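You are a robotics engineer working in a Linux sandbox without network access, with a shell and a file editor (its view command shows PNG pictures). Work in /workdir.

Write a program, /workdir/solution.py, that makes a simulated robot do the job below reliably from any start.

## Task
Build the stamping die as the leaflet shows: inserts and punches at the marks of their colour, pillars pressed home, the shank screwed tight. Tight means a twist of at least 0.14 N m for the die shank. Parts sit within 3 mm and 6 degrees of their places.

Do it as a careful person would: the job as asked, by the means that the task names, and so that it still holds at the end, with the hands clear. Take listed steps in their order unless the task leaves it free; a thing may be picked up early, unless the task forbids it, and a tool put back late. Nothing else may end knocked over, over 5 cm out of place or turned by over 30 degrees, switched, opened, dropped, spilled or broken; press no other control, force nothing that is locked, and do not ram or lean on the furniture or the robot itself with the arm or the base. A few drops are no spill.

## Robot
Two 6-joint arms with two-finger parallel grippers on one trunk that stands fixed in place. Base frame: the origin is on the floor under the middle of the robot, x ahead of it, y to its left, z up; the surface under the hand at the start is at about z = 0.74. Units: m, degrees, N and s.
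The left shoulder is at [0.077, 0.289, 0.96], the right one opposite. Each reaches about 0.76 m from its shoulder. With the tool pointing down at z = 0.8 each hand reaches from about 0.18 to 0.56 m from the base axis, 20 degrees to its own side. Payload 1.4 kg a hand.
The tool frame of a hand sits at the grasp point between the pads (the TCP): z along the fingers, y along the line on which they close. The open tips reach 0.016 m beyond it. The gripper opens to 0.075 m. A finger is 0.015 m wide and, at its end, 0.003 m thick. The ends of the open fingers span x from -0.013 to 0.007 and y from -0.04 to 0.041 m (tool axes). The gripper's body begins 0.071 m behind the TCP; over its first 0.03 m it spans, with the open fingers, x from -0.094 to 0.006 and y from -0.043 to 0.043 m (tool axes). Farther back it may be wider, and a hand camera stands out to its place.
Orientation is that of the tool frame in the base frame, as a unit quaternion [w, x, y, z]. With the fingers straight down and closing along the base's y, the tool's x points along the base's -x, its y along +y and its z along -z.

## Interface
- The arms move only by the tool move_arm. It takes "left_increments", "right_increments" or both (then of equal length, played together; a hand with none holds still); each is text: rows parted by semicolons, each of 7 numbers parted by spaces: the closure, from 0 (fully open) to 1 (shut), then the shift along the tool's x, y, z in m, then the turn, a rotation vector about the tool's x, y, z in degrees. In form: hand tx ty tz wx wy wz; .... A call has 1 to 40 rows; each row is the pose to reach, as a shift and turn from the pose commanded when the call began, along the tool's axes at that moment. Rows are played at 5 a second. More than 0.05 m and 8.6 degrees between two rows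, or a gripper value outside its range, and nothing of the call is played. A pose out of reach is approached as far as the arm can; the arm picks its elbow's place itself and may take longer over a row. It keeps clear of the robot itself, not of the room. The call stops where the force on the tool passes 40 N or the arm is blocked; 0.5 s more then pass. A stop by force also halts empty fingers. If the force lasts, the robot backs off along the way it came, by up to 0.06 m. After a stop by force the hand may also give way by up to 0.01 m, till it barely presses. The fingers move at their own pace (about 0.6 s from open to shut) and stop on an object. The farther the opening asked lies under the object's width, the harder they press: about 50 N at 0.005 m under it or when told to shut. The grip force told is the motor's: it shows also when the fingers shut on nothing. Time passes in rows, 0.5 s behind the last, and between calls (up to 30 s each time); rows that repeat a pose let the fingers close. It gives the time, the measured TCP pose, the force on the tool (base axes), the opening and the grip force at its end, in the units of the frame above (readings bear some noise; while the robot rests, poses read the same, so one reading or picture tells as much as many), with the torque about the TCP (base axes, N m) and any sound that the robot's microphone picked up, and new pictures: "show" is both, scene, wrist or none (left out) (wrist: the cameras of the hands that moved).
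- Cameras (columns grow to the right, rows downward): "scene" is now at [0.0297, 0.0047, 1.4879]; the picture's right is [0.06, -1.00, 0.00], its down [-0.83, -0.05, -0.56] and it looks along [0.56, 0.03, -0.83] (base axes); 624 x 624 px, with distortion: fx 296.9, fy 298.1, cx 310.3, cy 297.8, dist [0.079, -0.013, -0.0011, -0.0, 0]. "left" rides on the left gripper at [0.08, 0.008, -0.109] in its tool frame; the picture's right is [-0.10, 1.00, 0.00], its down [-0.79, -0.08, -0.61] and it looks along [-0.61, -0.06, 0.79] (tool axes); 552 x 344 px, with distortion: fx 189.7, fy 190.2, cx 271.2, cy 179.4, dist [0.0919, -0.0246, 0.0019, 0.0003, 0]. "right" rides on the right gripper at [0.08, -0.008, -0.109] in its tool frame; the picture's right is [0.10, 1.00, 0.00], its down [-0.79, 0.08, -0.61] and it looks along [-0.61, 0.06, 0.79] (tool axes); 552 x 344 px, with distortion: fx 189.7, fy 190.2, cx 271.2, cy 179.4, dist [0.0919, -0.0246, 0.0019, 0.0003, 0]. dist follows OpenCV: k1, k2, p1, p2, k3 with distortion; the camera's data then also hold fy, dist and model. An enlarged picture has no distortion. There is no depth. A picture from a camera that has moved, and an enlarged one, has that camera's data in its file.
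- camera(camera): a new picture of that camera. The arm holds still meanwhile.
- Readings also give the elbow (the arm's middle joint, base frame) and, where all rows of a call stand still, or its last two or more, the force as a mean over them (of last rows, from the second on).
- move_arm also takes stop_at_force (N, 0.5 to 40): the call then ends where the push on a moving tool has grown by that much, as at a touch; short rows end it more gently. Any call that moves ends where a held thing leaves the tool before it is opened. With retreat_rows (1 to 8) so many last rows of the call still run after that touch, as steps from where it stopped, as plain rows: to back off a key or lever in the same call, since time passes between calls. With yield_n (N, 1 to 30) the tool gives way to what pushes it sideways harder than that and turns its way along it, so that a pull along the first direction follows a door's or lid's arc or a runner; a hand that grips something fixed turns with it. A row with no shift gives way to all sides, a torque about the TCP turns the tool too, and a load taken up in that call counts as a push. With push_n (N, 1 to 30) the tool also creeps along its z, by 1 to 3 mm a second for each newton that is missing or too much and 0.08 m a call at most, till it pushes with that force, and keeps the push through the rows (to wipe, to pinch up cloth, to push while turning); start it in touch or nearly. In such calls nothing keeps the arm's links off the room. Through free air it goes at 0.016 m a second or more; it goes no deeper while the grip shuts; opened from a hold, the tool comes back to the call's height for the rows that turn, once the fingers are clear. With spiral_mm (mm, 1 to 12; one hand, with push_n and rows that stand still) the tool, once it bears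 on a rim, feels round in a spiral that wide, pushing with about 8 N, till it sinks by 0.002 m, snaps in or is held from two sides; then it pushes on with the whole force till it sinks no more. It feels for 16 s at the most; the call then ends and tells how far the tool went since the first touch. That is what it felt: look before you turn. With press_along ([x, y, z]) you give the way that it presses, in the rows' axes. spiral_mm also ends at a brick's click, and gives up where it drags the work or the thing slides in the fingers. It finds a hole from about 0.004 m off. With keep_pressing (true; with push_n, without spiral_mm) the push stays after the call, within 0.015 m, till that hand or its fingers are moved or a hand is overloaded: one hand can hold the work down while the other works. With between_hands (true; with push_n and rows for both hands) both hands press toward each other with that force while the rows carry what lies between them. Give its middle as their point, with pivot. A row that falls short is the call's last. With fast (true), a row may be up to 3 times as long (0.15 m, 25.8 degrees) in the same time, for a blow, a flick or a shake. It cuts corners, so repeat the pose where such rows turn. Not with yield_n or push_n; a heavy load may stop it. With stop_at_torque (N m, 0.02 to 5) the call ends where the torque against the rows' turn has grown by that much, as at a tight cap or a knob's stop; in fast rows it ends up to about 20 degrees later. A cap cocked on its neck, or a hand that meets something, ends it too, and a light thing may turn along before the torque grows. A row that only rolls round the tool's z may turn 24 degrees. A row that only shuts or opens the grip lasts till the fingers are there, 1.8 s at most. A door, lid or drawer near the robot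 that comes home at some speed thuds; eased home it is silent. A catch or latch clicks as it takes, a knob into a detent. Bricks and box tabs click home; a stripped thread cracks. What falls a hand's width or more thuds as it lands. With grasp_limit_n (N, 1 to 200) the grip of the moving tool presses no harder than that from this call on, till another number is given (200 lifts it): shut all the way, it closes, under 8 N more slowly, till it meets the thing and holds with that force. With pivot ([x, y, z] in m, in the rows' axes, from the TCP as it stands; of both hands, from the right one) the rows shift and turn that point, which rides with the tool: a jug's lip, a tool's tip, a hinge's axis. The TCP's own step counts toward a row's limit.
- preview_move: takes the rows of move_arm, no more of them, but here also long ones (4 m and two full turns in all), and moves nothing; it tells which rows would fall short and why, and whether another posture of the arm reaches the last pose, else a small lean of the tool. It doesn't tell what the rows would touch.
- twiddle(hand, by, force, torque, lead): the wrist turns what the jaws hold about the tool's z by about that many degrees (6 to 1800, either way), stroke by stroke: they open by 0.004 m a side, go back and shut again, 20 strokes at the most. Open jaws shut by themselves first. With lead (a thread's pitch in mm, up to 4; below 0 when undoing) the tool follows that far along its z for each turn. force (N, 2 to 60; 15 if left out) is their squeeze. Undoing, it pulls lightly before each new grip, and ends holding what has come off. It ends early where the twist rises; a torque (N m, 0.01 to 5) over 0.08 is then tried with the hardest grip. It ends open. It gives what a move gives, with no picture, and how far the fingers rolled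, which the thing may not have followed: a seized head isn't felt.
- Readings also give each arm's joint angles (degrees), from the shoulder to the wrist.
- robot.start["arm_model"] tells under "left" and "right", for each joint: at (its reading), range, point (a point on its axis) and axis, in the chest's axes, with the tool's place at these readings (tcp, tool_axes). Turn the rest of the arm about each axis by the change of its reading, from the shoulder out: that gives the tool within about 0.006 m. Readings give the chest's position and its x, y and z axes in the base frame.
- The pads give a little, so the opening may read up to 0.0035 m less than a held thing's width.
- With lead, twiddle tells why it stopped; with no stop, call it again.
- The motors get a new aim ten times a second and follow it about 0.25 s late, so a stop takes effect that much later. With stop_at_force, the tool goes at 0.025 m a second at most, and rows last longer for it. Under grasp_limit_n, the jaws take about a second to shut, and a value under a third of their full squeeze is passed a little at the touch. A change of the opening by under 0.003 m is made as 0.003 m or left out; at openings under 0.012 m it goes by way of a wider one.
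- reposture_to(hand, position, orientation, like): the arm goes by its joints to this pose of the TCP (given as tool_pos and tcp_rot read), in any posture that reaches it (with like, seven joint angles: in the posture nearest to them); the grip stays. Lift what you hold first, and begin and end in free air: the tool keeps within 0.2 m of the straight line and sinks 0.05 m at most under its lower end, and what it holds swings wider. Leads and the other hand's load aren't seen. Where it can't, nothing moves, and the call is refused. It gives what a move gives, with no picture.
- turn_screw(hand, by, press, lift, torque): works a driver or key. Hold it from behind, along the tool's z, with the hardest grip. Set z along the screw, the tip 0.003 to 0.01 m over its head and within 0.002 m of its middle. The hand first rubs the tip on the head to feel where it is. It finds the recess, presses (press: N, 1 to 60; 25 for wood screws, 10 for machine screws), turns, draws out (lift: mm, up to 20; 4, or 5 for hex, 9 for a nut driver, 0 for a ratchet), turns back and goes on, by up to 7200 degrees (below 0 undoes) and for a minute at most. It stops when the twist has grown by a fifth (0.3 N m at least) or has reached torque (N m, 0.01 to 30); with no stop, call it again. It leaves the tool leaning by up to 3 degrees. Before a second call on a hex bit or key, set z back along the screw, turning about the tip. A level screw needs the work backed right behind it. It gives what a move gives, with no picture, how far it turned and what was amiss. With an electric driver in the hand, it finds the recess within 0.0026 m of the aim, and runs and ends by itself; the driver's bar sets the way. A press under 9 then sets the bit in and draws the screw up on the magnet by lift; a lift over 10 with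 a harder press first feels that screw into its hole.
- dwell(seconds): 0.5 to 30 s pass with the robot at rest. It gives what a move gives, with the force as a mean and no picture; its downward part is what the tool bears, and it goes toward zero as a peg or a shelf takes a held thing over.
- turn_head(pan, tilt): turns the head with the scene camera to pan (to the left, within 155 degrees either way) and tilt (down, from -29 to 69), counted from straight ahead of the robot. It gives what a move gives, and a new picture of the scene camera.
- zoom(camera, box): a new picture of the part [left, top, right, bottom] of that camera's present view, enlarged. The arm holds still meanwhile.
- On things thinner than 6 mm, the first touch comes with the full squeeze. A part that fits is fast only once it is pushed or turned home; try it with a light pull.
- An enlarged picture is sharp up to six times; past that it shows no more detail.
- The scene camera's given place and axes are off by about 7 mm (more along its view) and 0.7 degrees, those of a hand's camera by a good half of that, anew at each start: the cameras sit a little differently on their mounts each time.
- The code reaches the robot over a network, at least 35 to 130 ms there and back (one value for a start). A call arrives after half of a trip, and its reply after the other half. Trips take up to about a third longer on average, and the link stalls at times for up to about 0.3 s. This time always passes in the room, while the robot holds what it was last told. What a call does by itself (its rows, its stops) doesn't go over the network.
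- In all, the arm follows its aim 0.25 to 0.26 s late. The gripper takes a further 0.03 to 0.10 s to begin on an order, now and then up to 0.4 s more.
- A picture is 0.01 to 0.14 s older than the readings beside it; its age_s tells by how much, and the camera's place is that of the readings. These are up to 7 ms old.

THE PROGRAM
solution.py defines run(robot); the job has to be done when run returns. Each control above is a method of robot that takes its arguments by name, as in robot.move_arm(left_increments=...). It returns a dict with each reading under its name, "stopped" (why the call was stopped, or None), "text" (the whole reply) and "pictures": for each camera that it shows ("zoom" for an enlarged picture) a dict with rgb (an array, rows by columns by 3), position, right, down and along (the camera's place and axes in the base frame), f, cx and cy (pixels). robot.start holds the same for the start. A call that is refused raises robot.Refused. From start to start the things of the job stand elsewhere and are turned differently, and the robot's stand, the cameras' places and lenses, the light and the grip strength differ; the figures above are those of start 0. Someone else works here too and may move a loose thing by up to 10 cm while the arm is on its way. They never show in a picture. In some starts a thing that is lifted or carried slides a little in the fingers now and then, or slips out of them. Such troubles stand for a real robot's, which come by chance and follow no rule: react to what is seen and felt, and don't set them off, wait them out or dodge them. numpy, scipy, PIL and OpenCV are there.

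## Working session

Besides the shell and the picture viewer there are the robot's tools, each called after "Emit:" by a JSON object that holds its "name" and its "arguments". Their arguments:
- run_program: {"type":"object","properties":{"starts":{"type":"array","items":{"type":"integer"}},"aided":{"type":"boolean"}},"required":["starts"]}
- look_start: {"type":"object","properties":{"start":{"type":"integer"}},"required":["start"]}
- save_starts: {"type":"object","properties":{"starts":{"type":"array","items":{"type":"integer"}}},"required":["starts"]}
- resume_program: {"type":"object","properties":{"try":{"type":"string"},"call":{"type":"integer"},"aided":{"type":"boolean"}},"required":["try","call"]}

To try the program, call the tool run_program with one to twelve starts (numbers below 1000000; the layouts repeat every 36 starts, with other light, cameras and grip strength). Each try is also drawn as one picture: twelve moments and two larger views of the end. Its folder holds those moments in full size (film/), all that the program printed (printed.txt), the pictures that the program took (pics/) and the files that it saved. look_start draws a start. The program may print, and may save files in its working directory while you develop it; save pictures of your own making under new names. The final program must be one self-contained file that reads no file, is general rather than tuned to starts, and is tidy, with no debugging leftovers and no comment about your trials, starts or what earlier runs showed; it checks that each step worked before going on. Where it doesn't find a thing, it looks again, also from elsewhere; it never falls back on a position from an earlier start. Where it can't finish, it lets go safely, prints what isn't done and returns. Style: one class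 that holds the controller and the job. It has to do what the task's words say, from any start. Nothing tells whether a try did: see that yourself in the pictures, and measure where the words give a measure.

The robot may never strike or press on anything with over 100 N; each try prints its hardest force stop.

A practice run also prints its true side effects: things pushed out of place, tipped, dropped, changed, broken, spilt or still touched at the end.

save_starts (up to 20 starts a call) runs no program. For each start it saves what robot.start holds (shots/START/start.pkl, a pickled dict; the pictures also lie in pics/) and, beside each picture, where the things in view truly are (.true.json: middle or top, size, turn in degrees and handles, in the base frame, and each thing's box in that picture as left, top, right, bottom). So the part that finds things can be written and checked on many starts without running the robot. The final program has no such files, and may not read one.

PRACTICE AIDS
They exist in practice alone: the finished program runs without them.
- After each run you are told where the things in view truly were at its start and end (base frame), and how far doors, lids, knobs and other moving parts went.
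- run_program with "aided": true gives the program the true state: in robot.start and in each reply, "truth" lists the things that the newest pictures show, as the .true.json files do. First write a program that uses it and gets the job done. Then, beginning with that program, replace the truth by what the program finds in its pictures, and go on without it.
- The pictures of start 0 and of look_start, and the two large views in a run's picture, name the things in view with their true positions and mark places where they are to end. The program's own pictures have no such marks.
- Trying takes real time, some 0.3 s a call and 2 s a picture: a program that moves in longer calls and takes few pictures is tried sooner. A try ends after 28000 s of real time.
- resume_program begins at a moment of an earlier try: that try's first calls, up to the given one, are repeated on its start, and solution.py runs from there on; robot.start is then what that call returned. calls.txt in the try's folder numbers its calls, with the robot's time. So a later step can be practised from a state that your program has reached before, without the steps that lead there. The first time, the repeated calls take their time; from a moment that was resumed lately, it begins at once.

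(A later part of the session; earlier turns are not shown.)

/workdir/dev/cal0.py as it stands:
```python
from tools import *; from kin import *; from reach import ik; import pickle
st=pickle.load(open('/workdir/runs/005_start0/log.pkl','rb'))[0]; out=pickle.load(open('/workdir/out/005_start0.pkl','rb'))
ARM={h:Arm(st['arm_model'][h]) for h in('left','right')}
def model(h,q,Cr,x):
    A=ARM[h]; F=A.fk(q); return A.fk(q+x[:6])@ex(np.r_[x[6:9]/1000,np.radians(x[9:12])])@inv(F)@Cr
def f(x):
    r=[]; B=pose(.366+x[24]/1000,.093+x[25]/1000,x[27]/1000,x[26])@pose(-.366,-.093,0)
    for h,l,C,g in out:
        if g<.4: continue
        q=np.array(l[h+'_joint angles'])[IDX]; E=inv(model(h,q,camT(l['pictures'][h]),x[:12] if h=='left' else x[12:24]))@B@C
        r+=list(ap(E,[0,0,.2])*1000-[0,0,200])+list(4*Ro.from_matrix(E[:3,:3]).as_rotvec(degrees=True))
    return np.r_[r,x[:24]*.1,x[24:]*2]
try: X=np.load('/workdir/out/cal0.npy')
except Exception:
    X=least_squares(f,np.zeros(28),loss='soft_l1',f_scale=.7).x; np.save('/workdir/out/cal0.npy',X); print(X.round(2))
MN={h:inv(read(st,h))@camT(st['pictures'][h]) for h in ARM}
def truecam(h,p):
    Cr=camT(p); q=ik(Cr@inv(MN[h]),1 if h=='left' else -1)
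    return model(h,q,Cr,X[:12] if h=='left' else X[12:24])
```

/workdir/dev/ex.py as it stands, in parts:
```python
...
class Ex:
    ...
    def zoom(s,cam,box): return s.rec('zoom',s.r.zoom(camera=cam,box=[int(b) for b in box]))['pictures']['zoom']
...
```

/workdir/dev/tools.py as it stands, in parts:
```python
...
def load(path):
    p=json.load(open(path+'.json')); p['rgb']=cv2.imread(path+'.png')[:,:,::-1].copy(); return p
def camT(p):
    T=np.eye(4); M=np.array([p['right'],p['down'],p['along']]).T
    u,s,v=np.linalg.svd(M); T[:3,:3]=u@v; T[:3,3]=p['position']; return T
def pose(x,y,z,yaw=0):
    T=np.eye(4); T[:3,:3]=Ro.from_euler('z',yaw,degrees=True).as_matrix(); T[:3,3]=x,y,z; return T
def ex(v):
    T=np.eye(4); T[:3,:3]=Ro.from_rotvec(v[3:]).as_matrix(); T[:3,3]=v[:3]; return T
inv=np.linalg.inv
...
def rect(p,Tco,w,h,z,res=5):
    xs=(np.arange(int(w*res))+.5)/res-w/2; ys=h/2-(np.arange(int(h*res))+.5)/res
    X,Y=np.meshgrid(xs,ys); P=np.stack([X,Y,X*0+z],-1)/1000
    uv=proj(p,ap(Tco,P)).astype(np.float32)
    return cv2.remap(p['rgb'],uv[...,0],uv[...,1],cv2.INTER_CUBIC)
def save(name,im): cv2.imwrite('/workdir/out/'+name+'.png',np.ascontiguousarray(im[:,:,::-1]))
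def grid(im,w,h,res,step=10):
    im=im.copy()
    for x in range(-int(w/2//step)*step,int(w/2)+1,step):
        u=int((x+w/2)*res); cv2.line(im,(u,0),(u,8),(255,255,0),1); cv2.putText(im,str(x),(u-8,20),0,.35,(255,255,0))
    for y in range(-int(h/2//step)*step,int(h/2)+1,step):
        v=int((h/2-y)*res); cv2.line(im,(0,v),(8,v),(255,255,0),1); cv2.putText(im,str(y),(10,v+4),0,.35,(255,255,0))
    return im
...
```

Emit:
{"name": "run_program", "arguments": {"starts": [0,1,2,3,4,5,6,7,8], "aided": true}}

```text
start 0: the program ran to its end; ended at 62 s after 49 calls; force stops 0; side effects: none; picture: runs/008_start0/film.png
truly, at the start (base frame, m): die shoe middle [0.366, 0.093, 0.752], turned -148.0 degrees; strip guide middle [0.702, 0.436, 0.754], turned 39.0 degrees; die spring middle [0.634, -0.172, 0.756], turned -119.0 degrees; bronze bush middle [0.427, -0.047, 0.751], turned 161.0 degrees; strip guide middle [0.591, 0.126, 0.754], turned 46.0 degrees; die spring middle [0.408, -0.101, 0.756], turned 20.0 degrees; bronze bush middle [0.653, -0.251, 0.751], turned -141.0 degrees; pilot insert middle [0.343, -0.253, 0.752], turned 129.0 degrees; pilot punch middle [0.54, -0.282, 0.778], turned -90.0 degrees; slot insert middle [0.582, -0.015, 0.752], turned 54.0 degrees; slot punch middle [0.54, -0.199, 0.779], turned -90.0 degrees; form insert middle [0.407, -0.179, 0.752], turned 7.0 degrees; form punch middle [0.54, -0.324, 0.778], turned -90.0 degrees; parting insert middle [0.352, -0.135, 0.752], turned -119.0 degrees; parting punch middle [0.54, -0.24, 0.778], turned -90.0 degrees; stripper plate middle [0.302, 0.34, 0.745], turned -85.0 degrees
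truly, at the end (base frame, m): die shoe middle [0.366, 0.093, 0.752], turned -148.0 degrees; strip guide middle [0.702, 0.436, 0.754], turned 39.0 degrees; die spring middle [0.634, -0.172, 0.756], turned -119.0 degrees; bronze bush middle [0.427, -0.047, 0.751], turned 161.0 degrees; strip guide middle [0.591, 0.126, 0.754], turned 46.0 degrees; die spring middle [0.408, -0.101, 0.756], turned 20.0 degrees; pilot insert middle [0.343, -0.253, 0.752], turned 129.0 degrees; pilot punch middle [0.54, -0.282, 0.778], turned -90.0 degrees; slot insert middle [0.582, -0.015, 0.752], turned 54.0 degrees; slot punch middle [0.54, -0.199, 0.779], turned -90.0 degrees; form insert middle [0.407, -0.179, 0.752], turned 7.0 degrees; form punch middle [0.54, -0.324, 0.778], turned -90.0 degrees; parting insert middle [0.352, -0.135, 0.752], turned -119.0 degrees; parting punch middle [0.54, -0.24, 0.778], turned -90.0 degrees; stripper plate middle [0.302, 0.34, 0.745], turned -85.0 degrees; punch plate middle [0.407, 0.287, 0.745], turned -97.0 degrees
22.668450117111206

start 1: the program ran to its end; ended at 64 s after 49 calls; force stops 0; side effects: none; picture: runs/008_start1/film.png
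truly, at the start (base frame, m): die shoe middle [0.322, 0.267, 0.752], turned -132.0 degrees; strip guide middle [0.662, 0.494, 0.754], turned 152.0 degrees; die spring middle [0.409, -0.076, 0.756], turned 137.0 degrees; bronze bush middle [0.42, -0.208, 0.751], turned 131.0 degrees; strip guide middle [0.485, 0.233, 0.754], turned 100.0 degrees; die spring middle [0.562, -0.047, 0.756], turned -124.0 degrees; bronze bush middle [0.31, -0.103, 0.751], turned -151.0 degrees; pilot insert middle [0.276, 0.006, 0.752], turned 126.0 degrees; pilot punch middle [0.49, -0.132, 0.778], turned -90.0 degrees; slot insert middle [0.303, 0.081, 0.752], turned -50.0 degrees; slot punch middle [0.49, -0.049, 0.779], turned -90.0 degrees; form insert middle [0.562, -0.13, 0.752], turned -32.0 degrees; form punch middle [0.49, -0.174, 0.778], turned -90.0 degrees; parting insert middle [0.411, 0.04, 0.752], turned 51.0 degrees; parting punch middle [0.49, -0.09, 0.778], turned -90.0 degrees; stripper plate middle [0.249, 0.51, 0.745], turned -75.0 degrees
truly, at the end (base frame, m): die shoe middle [0.322, 0.267, 0.752], turned -132.0 degrees; strip guide middle [0.662, 0.494, 0.754], turned 152.0 degrees; die spring middle [0.409, -0.076, 0.756], turned 137.0 degrees; bronze bush middle [0.42, -0.208, 0.751], turned 131.0 degrees; strip guide middle [0.485, 0.233, 0.754], turned 100.0 degrees; die spring middle [0.562, -0.047, 0.756], turned -124.0 degrees; bronze bush middle [0.31, -0.103, 0.751], turned -151.0 degrees; pilot insert middle [0.276, 0.006, 0.752], turned 126.0 degrees; pilot punch middle [0.49, -0.132, 0.778], turned -90.0 degrees; slot insert middle [0.303, 0.081, 0.752], turned -50.0 degrees; slot punch middle [0.49, -0.049, 0.779], turned -90.0 degrees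; form insert middle [0.562, -0.13, 0.752], turned -32.0 degrees; form punch middle [0.49, -0.174, 0.778], turned -90.0 degrees; parting insert middle [0.411, 0.04, 0.752], turned 51.0 degrees; parting punch middle [0.49, -0.09, 0.778], turned -90.0 degrees; stripper plate middle [0.249, 0.51, 0.745], turned -75.0 degrees
22.81278371810913

start 2: the program ran to its end; ended at 64 s after 49 calls; force stops 0; side effects: none; picture: runs/008_start2/film.png
truly, at the start (base frame, m): die shoe middle [0.394, -0.091, 0.752], turned -152.0 degrees; strip guide middle [0.367, 0.328, 0.754], turned 21.0 degrees; die spring middle [0.212, -0.097, 0.756], turned 116.0 degrees; bronze bush middle [0.534, -0.489, 0.751], turned -148.0 degrees; strip guide middle [0.517, 0.379, 0.754], turned 35.0 degrees; die spring middle [0.186, -0.377, 0.756], turned 72.0 degrees; bronze bush middle [0.361, -0.235, 0.751], turned -85.0 degrees; pilot insert middle [0.29, -0.342, 0.752], turned 110.0 degrees; pilot punch middle [0.44, -0.382, 0.778], turned -90.0 degrees; slot insert middle [0.174, -0.193, 0.752], turned -74.0 degrees; slot punch middle [0.44, -0.299, 0.779], turned -90.0 degrees; form insert middle [0.291, -0.29, 0.752], turned -144.0 degrees; form punch middle [0.44, -0.424, 0.778], turned -90.0 degrees; parting insert middle [0.236, -0.314, 0.752], turned 97.0 degrees; parting punch middle [0.44, -0.34, 0.778], turned -90.0 degrees; stripper plate middle [0.214, 0.161, 0.745], turned 72.0 degrees
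truly, at the end (base frame, m): die shoe middle [0.394, -0.091, 0.752], turned -152.0 degrees; strip guide middle [0.367, 0.328, 0.754], turned 21.0 degrees; die spring middle [0.212, -0.097, 0.756], turned 116.0 degrees; bronze bush middle [0.534, -0.489, 0.751], turned -148.0 degrees; strip guide middle [0.517, 0.379, 0.754], turned 35.0 degrees; bronze bush middle [0.361, -0.235, 0.751], turned -85.0 degrees; pilot insert middle [0.29, -0.342, 0.752], turned 110.0 degrees; pilot punch middle [0.44, -0.382, 0.778], turned -90.0 degrees; slot insert middle [0.174, -0.193, 0.752], turned -74.0 degrees; slot punch middle [0.44, -0.299, 0.779], turned -90.0 degrees; form insert middle [0.291, -0.29, 0.752], turned -144.0 degrees; form punch middle [0.44, -0.424, 0.778], turned -90.0 degrees; parting insert middle [0.236, -0.314, 0.752], turned 97.0 degrees; parting punch middle [0.44, -0.34, 0.778], turned -90.0 degrees; stripper plate middle [0.214, 0.161, 0.745], turned 72.0 degrees; punch plate middle [0.355, 0.159, 0.745], turned -90.0 degrees
21.902565479278564

start 3: the program ran to its end; ended at 65 s after 49 calls; force stops 0; side effects: none; picture: runs/008_start3/film.png
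truly, at the start (base frame, m): die shoe middle [0.454, -0.01, 0.752], turned -83.0 degrees; strip guide middle [0.446, 0.175, 0.754], turned 155.0 degrees; die spring middle [0.626, -0.225, 0.756], turned 119.0 degrees; bronze bush middle [0.622, -0.336, 0.751], turned 124.0 degrees; strip guide middle [0.582, 0.358, 0.754], turned 50.0 degrees; die spring middle [0.277, -0.053, 0.756], turned 137.0 degrees; bronze bush middle [0.236, -0.373, 0.751], turned -6.0 degrees; pilot insert middle [0.268, -0.186, 0.752], turned 170.0 degrees; pilot punch middle [0.49, -0.332, 0.778], turned -90.0 degrees; slot insert middle [0.385, -0.161, 0.752], turned -89.0 degrees; slot punch middle [0.49, -0.249, 0.779], turned -90.0 degrees; form insert middle [0.287, -0.31, 0.752], turned 125.0 degrees; form punch middle [0.49, -0.374, 0.778], turned -90.0 degrees; parting insert middle [0.423, -0.223, 0.752], turned 49.0 degrees; parting punch middle [0.49, -0.29, 0.778], turned -90.0 degrees; stripper plate middle [0.296, 0.107, 0.745], turned -64.0 degrees
truly, at the end (base frame, m): die shoe middle [0.454, -0.01, 0.752], turned -83.0 degrees; strip guide middle [0.446, 0.175, 0.754], turned 155.0 degrees; die spring middle [0.626, -0.225, 0.756], turned 119.0 degrees; bronze bush middle [0.622, -0.336, 0.751], turned 124.0 degrees; strip guide middle [0.582, 0.358, 0.754], turned 50.0 degrees; die spring middle [0.277, -0.053, 0.756], turned 137.0 degrees; bronze bush middle [0.236, -0.373, 0.751], turned -6.0 degrees; pilot insert middle [0.268, -0.186, 0.752], turned 170.0 degrees; pilot punch middle [0.49, -0.332, 0.778], turned -90.0 degrees; slot insert middle [0.385, -0.161, 0.752], turned -89.0 degrees; slot punch middle [0.49, -0.249, 0.779], turned -90.0 degrees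; form insert middle [0.287, -0.31, 0.752], turned 125.0 degrees; form punch middle [0.49, -0.374, 0.778], turned -90.0 degrees; parting insert middle [0.423, -0.223, 0.752], turned 49.0 degrees; parting punch middle [0.49, -0.29, 0.778], turned -90.0 degrees; stripper plate middle [0.296, 0.107, 0.745], turned -64.0 degrees
22.905320405960083

start 4: the program ran to its end; ended at 65 s after 49 calls; force stops 0; side effects: none; picture: runs/008_start4/film.png
truly, at the start (base frame, m): die shoe middle [0.367, 0.081, 0.752], turned 172.0 degrees; strip guide middle [0.365, 0.432, 0.754], turned 163.0 degrees; die spring middle [0.392, -0.234, 0.756], turned 60.0 degrees; bronze bush middle [0.408, -0.408, 0.751], turned 53.0 degrees; strip guide middle [0.574, 0.165, 0.754], turned 115.0 degrees; die spring middle [0.426, -0.048, 0.756], turned -4.0 degrees; bronze bush middle [0.227, -0.113, 0.751], turned 85.0 degrees; pilot insert middle [0.267, -0.264, 0.752], turned 112.0 degrees; pilot punch middle [0.49, -0.232, 0.778], turned -90.0 degrees; slot insert middle [0.273, -0.01, 0.752], turned 160.0 degrees; slot punch middle [0.49, -0.149, 0.779], turned -90.0 degrees; form insert middle [0.43, -0.144, 0.752], turned 30.0 degrees; form punch middle [0.49, -0.274, 0.778], turned -90.0 degrees; parting insert middle [0.295, -0.135, 0.752], turned -55.0 degrees; parting punch middle [0.49, -0.19, 0.778], turned -90.0 degrees; stripper plate middle [0.226, 0.285, 0.745], turned -99.0 degrees
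truly, at the end (base frame, m): die shoe middle [0.367, 0.081, 0.752], turned 172.0 degrees; strip guide middle [0.365, 0.432, 0.754], turned 163.0 degrees; die spring middle [0.392, -0.234, 0.756], turned 60.0 degrees; bronze bush middle [0.408, -0.408, 0.751], turned 53.0 degrees; strip guide middle [0.574, 0.165, 0.754], turned 115.0 degrees; die spring middle [0.426, -0.048, 0.756], turned -4.0 degrees; bronze bush middle [0.227, -0.113, 0.751], turned 85.0 degrees; pilot insert middle [0.267, -0.264, 0.752], turned 112.0 degrees; pilot punch middle [0.49, -0.232, 0.778], turned -90.0 degrees; slot insert middle [0.273, -0.01, 0.752], turned 160.0 degrees; slot punch middle [0.49, -0.149, 0.779], turned -90.0 degrees; form insert middle [0.43, -0.144, 0.752], turned 30.0 degrees; form punch middle [0.49, -0.274, 0.778], turned -90.0 degrees; parting insert middle [0.295, -0.135, 0.752], turned -55.0 degrees; parting punch middle [0.49, -0.19, 0.778], turned -90.0 degrees; stripper plate middle [0.226, 0.285, 0.745], turned -99.0 degrees
23.896074056625366

start 5: the program ran to its end; ended at 63 s after 49 calls; force stops 0; side effects: none; picture: runs/008_start5/film.png
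truly, at the start (base frame, m): die shoe middle [0.284, 0.072, 0.752], turned 92.0 degrees; strip guide middle [0.527, 0.334, 0.754], turned -126.0 degrees; die spring middle [0.391, -0.103, 0.756], turned -97.0 degrees; bronze bush middle [0.458, -0.074, 0.751], turned 30.0 degrees; strip guide middle [0.538, 0.483, 0.754], turned 20.0 degrees; die spring middle [0.534, -0.482, 0.756], turned -9.0 degrees; bronze bush middle [0.257, -0.387, 0.751], turned 125.0 degrees; pilot insert middle [0.305, -0.273, 0.752], turned -78.0 degrees; pilot punch middle [0.49, -0.332, 0.778], turned -90.0 degrees; slot insert middle [0.303, -0.078, 0.752], turned 166.0 degrees; slot punch middle [0.49, -0.249, 0.779], turned -90.0 degrees; form insert middle [0.567, -0.332, 0.752], turned -148.0 degrees; form punch middle [0.49, -0.374, 0.778], turned -90.0 degrees; parting insert middle [0.354, -0.241, 0.752], turned 121.0 degrees; parting punch middle [0.49, -0.29, 0.778], turned -90.0 degrees; stripper plate middle [0.286, 0.322, 0.745], turned 96.0 degrees
truly, at the end (base frame, m): die shoe middle [0.284, 0.072, 0.752], turned 92.0 degrees; strip guide middle [0.527, 0.334, 0.754], turned -126.0 degrees; die spring middle [0.391, -0.103, 0.756], turned -97.0 degrees; bronze bush middle [0.458, -0.074, 0.751], turned 30.0 degrees; strip guide middle [0.538, 0.483, 0.754], turned 20.0 degrees; die spring middle [0.534, -0.482, 0.756], turned -9.0 degrees; bronze bush middle [0.257, -0.387, 0.751], turned 125.0 degrees; pilot insert middle [0.305, -0.273, 0.752], turned -78.0 degrees; pilot punch middle [0.49, -0.332, 0.778], turned -90.0 degrees; slot insert middle [0.303, -0.078, 0.752], turned 166.0 degrees; slot punch middle [0.49, -0.249, 0.779], turned -90.0 degrees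; form insert middle [0.567, -0.332, 0.752], turned -148.0 degrees; form punch middle [0.49, -0.374, 0.778], turned -90.0 degrees; parting insert middle [0.354, -0.241, 0.752], turned 121.0 degrees; parting punch middle [0.49, -0.29, 0.778], turned -90.0 degrees; stripper plate middle [0.286, 0.322, 0.745], turned 96.0 degrees
21.91315197944641

start 6: the program ran to its end; ended at 63 s after 49 calls; force stops 0; side effects: none; picture: runs/008_start6/film.png
truly, at the start (base frame, m): die shoe middle [0.323, 0.212, 0.752], turned 124.0 degrees; strip guide middle [0.663, 0.499, 0.754], turned -124.0 degrees; die spring middle [0.225, 0.073, 0.756], turned 98.0 degrees; bronze bush middle [0.344, -0.06, 0.751], turned 9.0 degrees; strip guide middle [0.525, 0.143, 0.754], turned -78.0 degrees; die spring middle [0.3, -0.275, 0.756], turned -36.0 degrees; bronze bush middle [0.453, -0.352, 0.751], turned 92.0 degrees; pilot insert middle [0.304, -0.172, 0.752], turned 87.0 degrees; pilot punch middle [0.49, -0.182, 0.778], turned -90.0 degrees; slot insert middle [0.469, 0.117, 0.752], turned 146.0 degrees; slot punch middle [0.49, -0.099, 0.779], turned -90.0 degrees; form insert middle [0.366, -0.11, 0.752], turned -13.0 degrees; form punch middle [0.49, -0.224, 0.778], turned -90.0 degrees; parting insert middle [0.399, -0.013, 0.752], turned -139.0 degrees; parting punch middle [0.49, -0.14, 0.778], turned -90.0 degrees; stripper plate middle [0.249, 0.487, 0.745], turned -86.0 degrees
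truly, at the end (base frame, m): die shoe middle [0.323, 0.212, 0.752], turned 124.0 degrees; strip guide middle [0.663, 0.499, 0.754], turned -124.0 degrees; die spring middle [0.225, 0.073, 0.756], turned 98.0 degrees; bronze bush middle [0.344, -0.06, 0.751], turned 9.0 degrees; strip guide middle [0.525, 0.143, 0.754], turned -78.0 degrees; die spring middle [0.3, -0.275, 0.756], turned -36.0 degrees; bronze bush middle [0.453, -0.352, 0.751], turned 92.0 degrees; pilot insert middle [0.304, -0.172, 0.752], turned 87.0 degrees; pilot punch middle [0.49, -0.182, 0.778], turned -90.0 degrees; slot insert middle [0.469, 0.117, 0.752], turned 146.0 degrees; slot punch middle [0.49, -0.099, 0.779], turned -90.0 degrees; form insert middle [0.366, -0.11, 0.752], turned -13.0 degrees; form punch middle [0.49, -0.224, 0.778], turned -90.0 degrees; parting insert middle [0.399, -0.013, 0.752], turned -139.0 degrees; parting punch middle [0.49, -0.14, 0.778], turned -90.0 degrees; stripper plate middle [0.249, 0.487, 0.745], turned -86.0 degrees
23.33421015739441

start 7: the program ran to its end; ended at 63 s after 49 calls; force stops 0; side effects: none; picture: runs/008_start7/film.png
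truly, at the start (base frame, m): die shoe middle [0.319, 0.215, 0.752], turned -49.0 degrees; strip guide middle [0.498, 0.561, 0.754], turned -124.0 degrees; die spring middle [0.332, -0.081, 0.756], turned -116.0 degrees; bronze bush middle [0.465, 0.237, 0.751], turned 89.0 degrees; strip guide middle [0.519, 0.263, 0.754], turned 86.0 degrees; die spring middle [0.263, 0.039, 0.756], turned 179.0 degrees; bronze bush middle [0.246, -0.067, 0.751], turned -58.0 degrees; pilot insert middle [0.331, -0.137, 0.752], turned -13.0 degrees; pilot punch middle [0.49, -0.132, 0.778], turned -90.0 degrees; slot insert middle [0.43, 0.018, 0.752], turned 83.0 degrees; slot punch middle [0.49, -0.049, 0.779], turned -90.0 degrees; form insert middle [0.435, -0.205, 0.752], turned -34.0 degrees; form punch middle [0.49, -0.174, 0.778], turned -90.0 degrees; parting insert middle [0.348, 0.012, 0.752], turned 116.0 degrees; parting punch middle [0.49, -0.09, 0.778], turned -90.0 degrees; stripper plate middle [0.312, 0.493, 0.745], turned -82.0 degrees
truly, at the end (base frame, m): die shoe middle [0.319, 0.215, 0.752], turned -49.0 degrees; strip guide middle [0.498, 0.561, 0.754], turned -124.0 degrees; die spring middle [0.332, -0.081, 0.756], turned -116.0 degrees; bronze bush middle [0.465, 0.237, 0.751], turned 89.0 degrees; strip guide middle [0.519, 0.263, 0.754], turned 86.0 degrees; die spring middle [0.263, 0.039, 0.756], turned 179.0 degrees; bronze bush middle [0.246, -0.067, 0.751], turned -58.0 degrees; pilot insert middle [0.331, -0.137, 0.752], turned -13.0 degrees; pilot punch middle [0.49, -0.132, 0.778], turned -90.0 degrees; slot insert middle [0.43, 0.018, 0.752], turned 83.0 degrees; slot punch middle [0.49, -0.049, 0.779], turned -90.0 degrees; form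 insert middle [0.435, -0.205, 0.752], turned -34.0 degrees; form punch middle [0.49, -0.174, 0.778], turned -90.0 degrees; parting insert middle [0.348, 0.012, 0.752], turned 116.0 degrees; parting punch middle [0.49, -0.09, 0.778], turned -90.0 degrees; stripper plate middle [0.312, 0.493, 0.745], turned -82.0 degrees
22.889180898666382

start 8: the program ran to its end; ended at 64 s after 49 calls; force stops 0; side effects: none; picture: runs/008_start8/film.png
truly, at the start (base frame, m): die shoe middle [0.306, 0.149, 0.752], turned 173.0 degrees; strip guide middle [0.553, 0.46, 0.754], turned -128.0 degrees; die spring middle [0.402, 0.261, 0.756], turned 61.0 degrees; bronze bush middle [0.261, -0.143, 0.751], turned 108.0 degrees; strip guide middle [0.461, 0.632, 0.754], turned 159.0 degrees; die spring middle [0.247, -0.2, 0.756], turned 57.0 degrees; bronze bush middle [0.583, -0.153, 0.751], turned -98.0 degrees; pilot insert middle [0.365, -0.107, 0.752], turned -25.0 degrees; pilot punch middle [0.49, -0.132, 0.778], turned -90.0 degrees; slot insert middle [0.372, 0.05, 0.752], turned -55.0 degrees; slot punch middle [0.49, -0.049, 0.779], turned -90.0 degrees; form insert middle [0.398, -0.028, 0.752], turned 82.0 degrees; form punch middle [0.49, -0.174, 0.778], turned -90.0 degrees; parting insert middle [0.223, -0.021, 0.752], turned 68.0 degrees; parting punch middle [0.49, -0.09, 0.778], turned -90.0 degrees; stripper plate middle [0.265, 0.58, 0.745], turned -97.0 degrees
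truly, at the end (base frame, m): die shoe middle [0.306, 0.149, 0.752], turned 173.0 degrees; strip guide middle [0.553, 0.46, 0.754], turned -128.0 degrees; die spring middle [0.402, 0.261, 0.756], turned 61.0 degrees; bronze bush middle [0.261, -0.143, 0.751], turned 108.0 degrees; strip guide middle [0.461, 0.632, 0.754], turned 159.0 degrees; die spring middle [0.247, -0.2, 0.756], turned 57.0 degrees; bronze bush middle [0.583, -0.153, 0.751], turned -98.0 degrees; pilot insert middle [0.365, -0.107, 0.752], turned -25.0 degrees; pilot punch middle [0.49, -0.132, 0.778], turned -90.0 degrees; slot insert middle [0.372, 0.05, 0.752], turned -55.0 degrees; slot punch middle [0.49, -0.049, 0.779], turned -90.0 degrees; form insert middle [0.398, -0.028, 0.752], turned 82.0 degrees; form punch middle [0.49, -0.174, 0.778], turned -90.0 degrees; parting insert middle [0.223, -0.021, 0.752], turned 68.0 degrees; parting punch middle [0.49, -0.09, 0.778], turned -90.0 degrees; stripper plate middle [0.265, 0.58, 0.745], turned -97.0 degrees
22.477049589157104
```

```bash
cd /workdir/dev
cat > f1.py <<'EOF'
import pickle; from kin import *; from reach import ik
np.set_printoptions(precision=2,suppress=True,linewidth=170)
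for s in range(9):
    log=pickle.load(open(f'/workdir/runs/008_start{s}/log.pkl','rb')); A=Arm(log[0]['arm_model']['right'])
    L=[r for r in log if 'qc' in r]; q=np.array([np.array(r['right_joint angles'])[IDX] for r in L]); qc=np.array([r['qc'] for r in L])
    d=qc-q; P=np.array([(A.fk(c)[:3,3]-r['right_tool_pos'])*1000 for c,r in zip(qc,L)])
    print(s,'plain mean',d[:20].mean(0),'sd',d[:20].std(0),'max',np.ptp(d[:20],axis=0)/2,'pos sd',P[:20].std(0)); print('  dith  mean',d[20:].mean(0),'sd',d[20:].std(0),'pos sd',P[20:].std(0))
    if s==1:
        for i in range(1,20): print('   dqc',qc[i]-qc[i-1],'dq',q[i]-q[i-1],'d',d[i],L[i]['right_contact_force'])
EOF
python3 f1.py
```

```text
0 plain mean [ 0.02  0.02 -0.11  0.06 -0.06  0.08] sd [0.18 0.29 0.2  0.17 0.18 0.14] max [0.31 0.46 0.48 0.29 0.35 0.3 ] pos sd [1.19 0.83 1.85]
  dith  mean [ 0.01 -0.06 -0.05 -0.05 -0.01 -0.01] sd [0.07 0.1  0.19 0.2  0.1  0.13] pos sd [0.5  0.42 0.77]
1 plain mean [-0.02 -0.   -0.05  0.04 -0.02  0.05] sd [0.16 0.34 0.22 0.23 0.15 0.16] max [0.29 0.5  0.37 0.42 0.27 0.3 ] pos sd [1.17 1.23 2.09]
  dith  mean [-0.03 -0.03 -0.14  0.01 -0.01  0.01] sd [0.08 0.12 0.27 0.21 0.08 0.1 ] pos sd [0.53 0.45 0.85]
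   dqc [ 0.74  0.61 -0.61 -0.79 -0.21 -0.08] dq [ 0.6  0.4 -0.2 -0.5 -0.2  0. ] d [ 0.19  0.49 -0.46 -0.23  0.13 -0.01] [-0.6, -0.3, 0.2]
   dqc [-0.7  -0.07 -0.37 -0.22 -0.16 -0.09] dq [-0.3  0.1 -0.3 -0.3  0.  -0.1] d [-0.21  0.32 -0.54 -0.15 -0.03 -0.01] [-0.1, 0.1, 0.3]
   dqc [0.16 0.12 0.72 1.8  0.14 0.28] dq [0.  0.1 0.  1.5 0.  0.3] d [-0.04  0.35  0.18  0.15  0.11 -0.02] [-0.3, -0.3, 0.5]
   dqc [ 0.27  0.03 -0.22 -0.28 -0.14  0.07] dq [ 0.3  0.1  0.1 -0.3  0.1  0.1] d [-0.07  0.27 -0.14  0.18 -0.13 -0.06] [0.3, 0.9, 0.3]
   dqc [-1.12 -0.78  0.2  -0.22  0.67 -0.06] dq [-1.  -0.1  0.   0.   0.4 -0.1] d [-0.2  -0.41  0.06 -0.04  0.13 -0.02] [1.1, 2.0, 0.8]
   dqc [-0.2  -0.04  0.24  0.45 -0.38  0.45] dq [-0.2 -0.1  0.2  0.1 -0.1  0.1] d [-0.19 -0.34  0.1   0.31 -0.14  0.33] [-0.5, 0.8, -0.2]
   dqc [ 1.61  0.63  0.02 -0.96  1.12  0.51] dq [ 1.4  0.   0.1 -0.4  1.   0.6] d [ 0.02  0.29  0.02 -0.26 -0.02  0.24] [0.0, -0.3, 0.4]
   dqc [ 0.54  0.39  0.11 -0.36 -0.    0.2 ] dq [ 0.5  0.3  0.1 -0.8  0.   0.4] d [ 0.06  0.38  0.03  0.18 -0.02  0.04] [-0.3, -0.2, 0.6]
   dqc [-2.12 -0.63 -0.01  0.97 -1.58 -1.77] dq [-1.9  0.1 -0.1  1.  -1.4 -1.5] d [-0.16 -0.34  0.12  0.15 -0.21 -0.23] [-0.4, -0.4, -0.3]
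   dqc [-0.13 -0.35  0.52 -0.15  0.1  -0.08] dq [-0.1 -0.3  0.5  0.   0.  -0.1] d [-0.2  -0.39  0.14  0.   -0.11 -0.21] [-0.1, 0.6, 0.1]
   dqc [ 1.85  0.91 -0.4  -1.59  0.64  0.88] dq [ 1.4  0.2 -0.3 -1.2  0.4  0.6] d [ 0.26  0.31  0.04 -0.39  0.14  0.07] [-0.1, -0.7, -0.6]
   dqc [ 0.3  -0.19  0.55 -0.4  -0.2   0.28] dq [ 0.4  0.   0.4 -0.6  0.   0.4] d [ 0.16  0.13  0.19 -0.19 -0.06 -0.04] [0.4, -0.1, 0.6]
   dqc [-1.22  0.59 -0.81  1.34 -0.06 -1.35] dq [-0.8  0.4 -0.2  0.7  0.  -1.2] d [-0.26  0.32 -0.43  0.45 -0.12 -0.19] [-0.8, -0.5, -0.8]
   dqc [-0.38  0.19  0.17  0.39 -0.23  0.51] dq [-0.5  0.5 -0.3  0.5 -0.2  0.2] d [-0.15  0.01  0.05  0.34 -0.15  0.12] [0.1, 0.1, 0.0]
   dqc [ 0.18 -0.45 -0.55 -0.45  0.6   0.77] dq [ 0.1  0.  -0.4 -0.1  0.4  0.7] d [-0.06 -0.44 -0.1  -0.01  0.05  0.18] [-1.2, -0.2, -0.3]
   dqc [ 0.05 -0.18 -0.4  -0.42  0.15  0.3 ] dq [-0.1 -0.1 -0.5 -0.1  0.   0.2] d [ 0.08 -0.51 -0.   -0.33  0.21  0.28] [-0.7, -0.5, -1.0]
   dqc [ 0.03 -1.41  1.19  0.09 -0.73 -0.54] dq [ 0.1 -1.6  1.3 -0.5 -0.2 -0.3] d [ 0.01 -0.32 -0.12  0.26 -0.32  0.04] [0.8, 1.1, 0.5]
   dqc [-0.68  0.12 -0.17  0.03 -0.02  0.06] dq [-0.6  0.1  0.   0.1 -0.2  0. ] d [-0.06 -0.31 -0.29  0.2  -0.15  0.1 ] [0.3, 0.5, 0.8]
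   dqc [1.19 0.07 0.5  1.17 0.96 0.27] dq [ 0.8 -0.1  0.   1.2  0.6  0. ] d [ 0.33 -0.14  0.21  0.17  0.21  0.36] [0.4, 0.0, 0.1]
2 plain mean [-0.04 -0.1   0.1   0.04 -0.01  0.03] sd [0.19 0.32 0.21 0.28 0.15 0.15] max [0.31 0.56 0.41 0.44 0.26 0.31] pos sd [1.06 1.32 1.76]
  dith  mean [-0.01 -0.07 -0.04 -0.06  0.01  0.05] sd [0.09 0.17 0.22 0.19 0.07 0.1 ] pos sd [0.6  0.65 0.87]
3 plain mean [-0.05 -0.03  0.05 -0.12 -0.03  0.05] sd [0.2  0.33 0.25 0.21 0.13 0.15] max [0.41 0.51 0.47 0.47 0.21 0.29] pos sd [1.36 1.26 2.16]
  dith  mean [ 0.05 -0.1  -0.07 -0.04  0.    0.03] sd [0.08 0.18 0.24 0.13 0.08 0.12] pos sd [0.58 0.78 0.81]
4 plain mean [-0.02 -0.04  0.03  0.02 -0.04  0.  ] sd [0.2  0.27 0.29 0.19 0.17 0.2 ] max [0.46 0.47 0.51 0.32 0.27 0.35] pos sd [1.37 1.4  1.85]
  dith  mean [-0.02 -0.04 -0.16  0.02 -0.05 -0.  ] sd [0.1  0.12 0.19 0.12 0.09 0.1 ] pos sd [0.68 0.54 0.84]
5 plain mean [-0.03 -0.02 -0.01 -0.02 -0.02  0.  ] sd [0.2  0.29 0.25 0.25 0.16 0.15] max [0.38 0.49 0.5  0.46 0.26 0.3 ] pos sd [1.31 1.2  1.88]
  dith  mean [-0.05 -0.1  -0.06 -0.03 -0.05 -0.04] sd [0.09 0.11 0.18 0.16 0.09 0.12] pos sd [0.53 0.61 0.88]
6 plain mean [-0.03  0.02 -0.08  0.05 -0.02  0.07] sd [0.15 0.3  0.2  0.2  0.18 0.17] max [0.28 0.56 0.4  0.4  0.38 0.28] pos sd [1.12 0.72 1.71]
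  dith  mean [-0.04 -0.07 -0.11 -0.   -0.05 -0.01] sd [0.09 0.08 0.14 0.1  0.08 0.07] pos sd [0.55 0.47 0.53]
7 plain mean [0.05 0.03 0.02 0.01 0.03 0.06] sd [0.19 0.32 0.28 0.24 0.18 0.13] max [0.31 0.6  0.51 0.43 0.36 0.24] pos sd [1.23 1.35 1.9 ]
  dith  mean [-0.03 -0.05 -0.02 -0.13 -0.05 -0.03] sd [0.14 0.2  0.23 0.16 0.08 0.11] pos sd [0.73 0.85 1.13]
8 plain mean [-0.01  0.07 -0.23  0.12 -0.01  0.04] sd [0.13 0.29 0.21 0.27 0.17 0.18] max [0.24 0.51 0.45 0.52 0.31 0.29] pos sd [1.03 0.9  1.61]
  dith  mean [-0.01 -0.05 -0.12 -0.01 -0.06  0.01] sd [0.09 0.09 0.11 0.12 0.07 0.07] pos sd [0.44 0.51 0.57]
```

```bash
cd /workdir/dev
cat > s1.py <<'EOF'
from tools import *; import glob
ims=[]
for s in (1,2,5,6,7,8):
    fs=sorted(glob.glob(f'/workdir/runs/008_start{s}/pics/*zoom.json'))[:3]; M=0
    for f in fs:
        p=load(f[:-5]); r=rect(p,inv(camT(p))@pose(.45,.05,.74,-90),1400,800,10,.58); M=np.where(r.min(2,keepdims=True)>0,r,M)
    ims.append(M.astype(np.uint8))
save('r',np.vstack([np.hstack(ims[i:i+2]) for i in(0,2,4)]))
EOF
python3 s1.py
```

```text
(no output)
```

View /workdir/out/r.png

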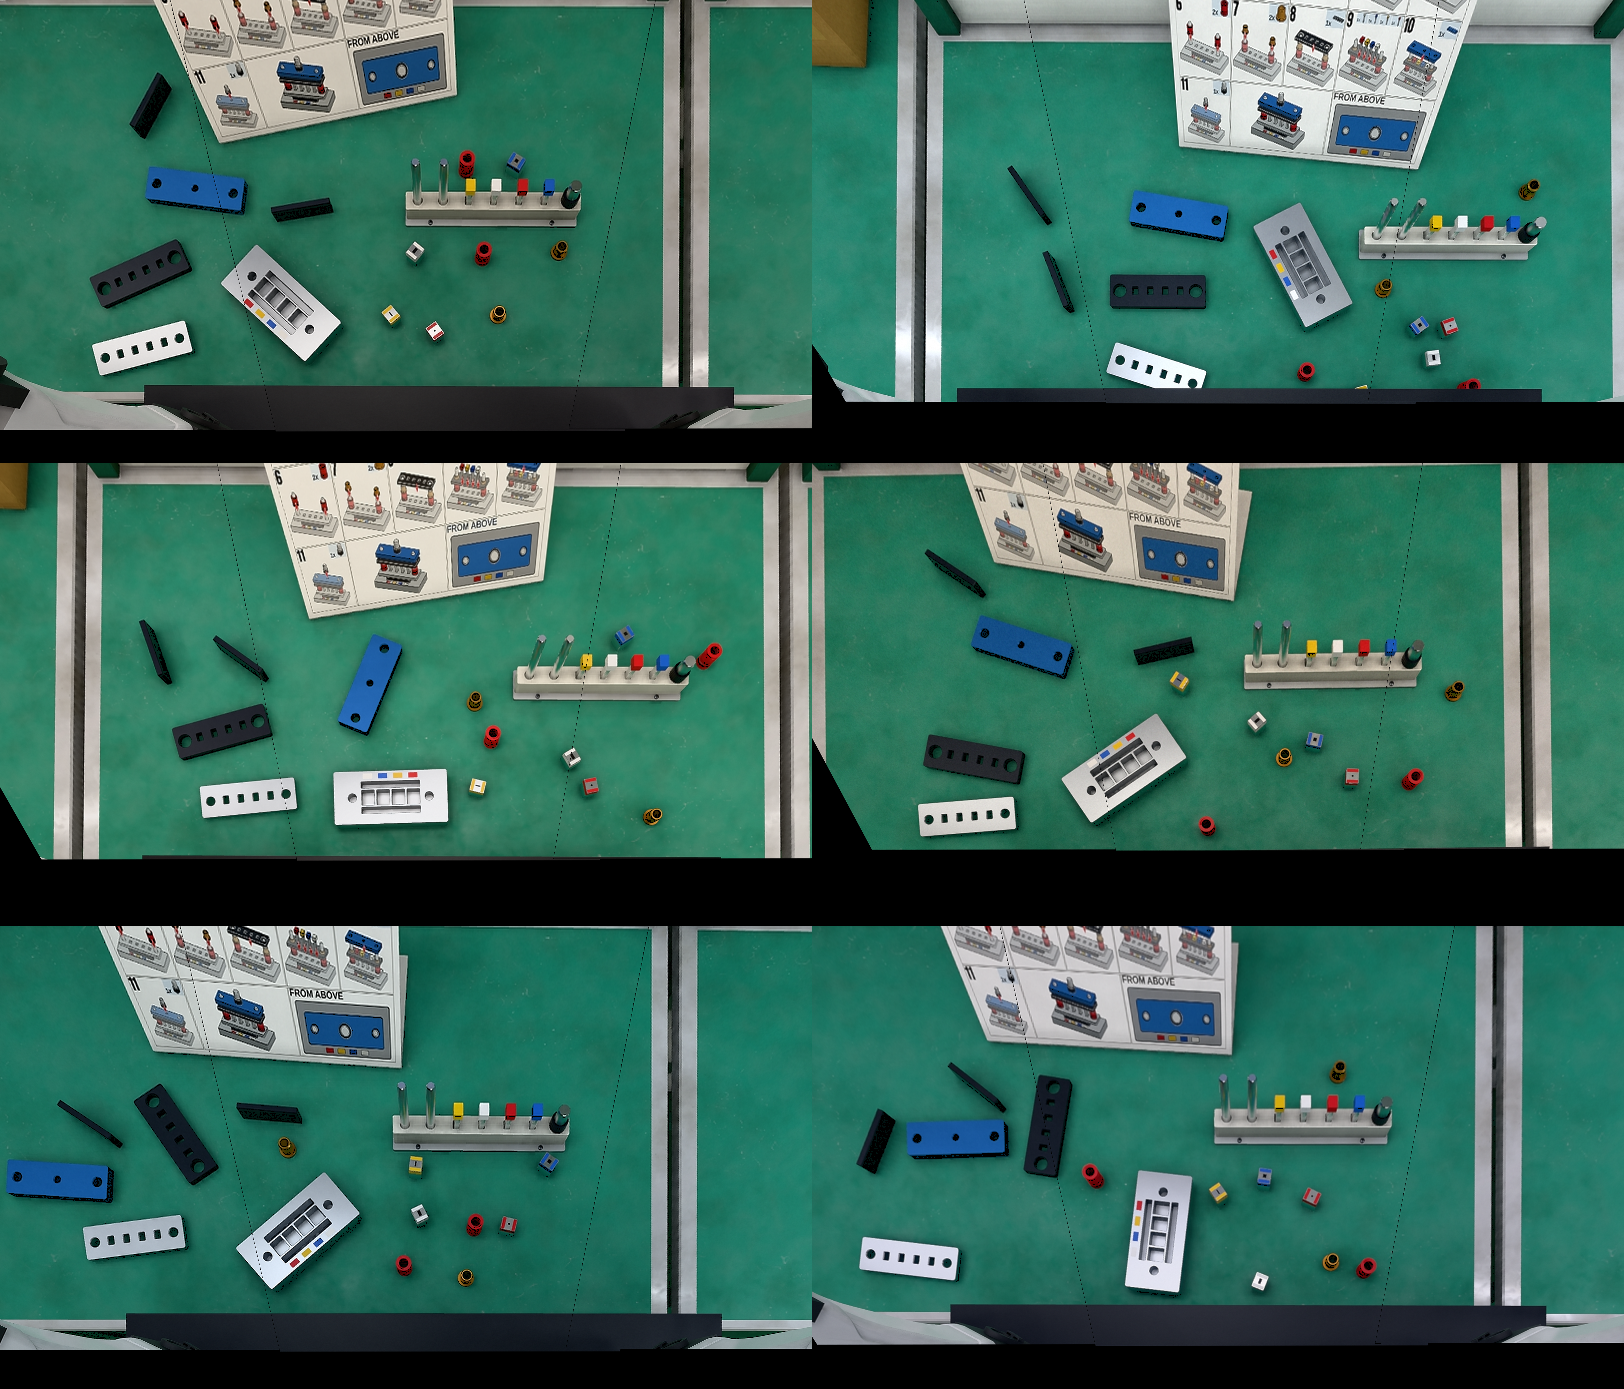

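```bash
cd /workdir/dev
cat > g1.py <<'EOF'
from cal0 import *
R='/workdir/runs/006_start0/pics/'
M=ex(np.r_[X[18:21]/1000,0,0,0])@MN['right']; print(M.round(4))
ims=[]
for f,y in(('007',-37.5),('007',37.5)):
    p=load(R+f+'_zoom'); p['rgb']=np.clip((p['rgb']/255.)**.55*255,0,255).astype(np.uint8)
    T=np.eye(4); T[:3,:3]=[[1,0,0],[0,0,1],[0,-1,0]]; T[:3,3]=-.03,y/1000,-.03
    ims.append(grid(rect(p,inv(M)@T,110,110,0,6),110,110,6))
a=np.hstack(ims); b=np.hstack([np.clip((load(R+f+'_zoom')['rgb']/255.)**.5*255,0,255).astype(np.uint8) for f in('005','013')])
b=cv2.resize(b,(1320,415),interpolation=cv2.INTER_CUBIC)
save('r',np.vstack([a,b]))
EOF
python3 g1.py
```

```text
[[ 9.700e-02 -7.871e-01 -6.091e-01  7.590e-02]
 [ 9.953e-01  7.670e-02  5.930e-02 -9.000e-03]
 [ 1.000e-04 -6.120e-01  7.909e-01 -1.087e-01]
 [ 0.000e+00  0.000e+00  0.000e+00  1.000e+00]]
```

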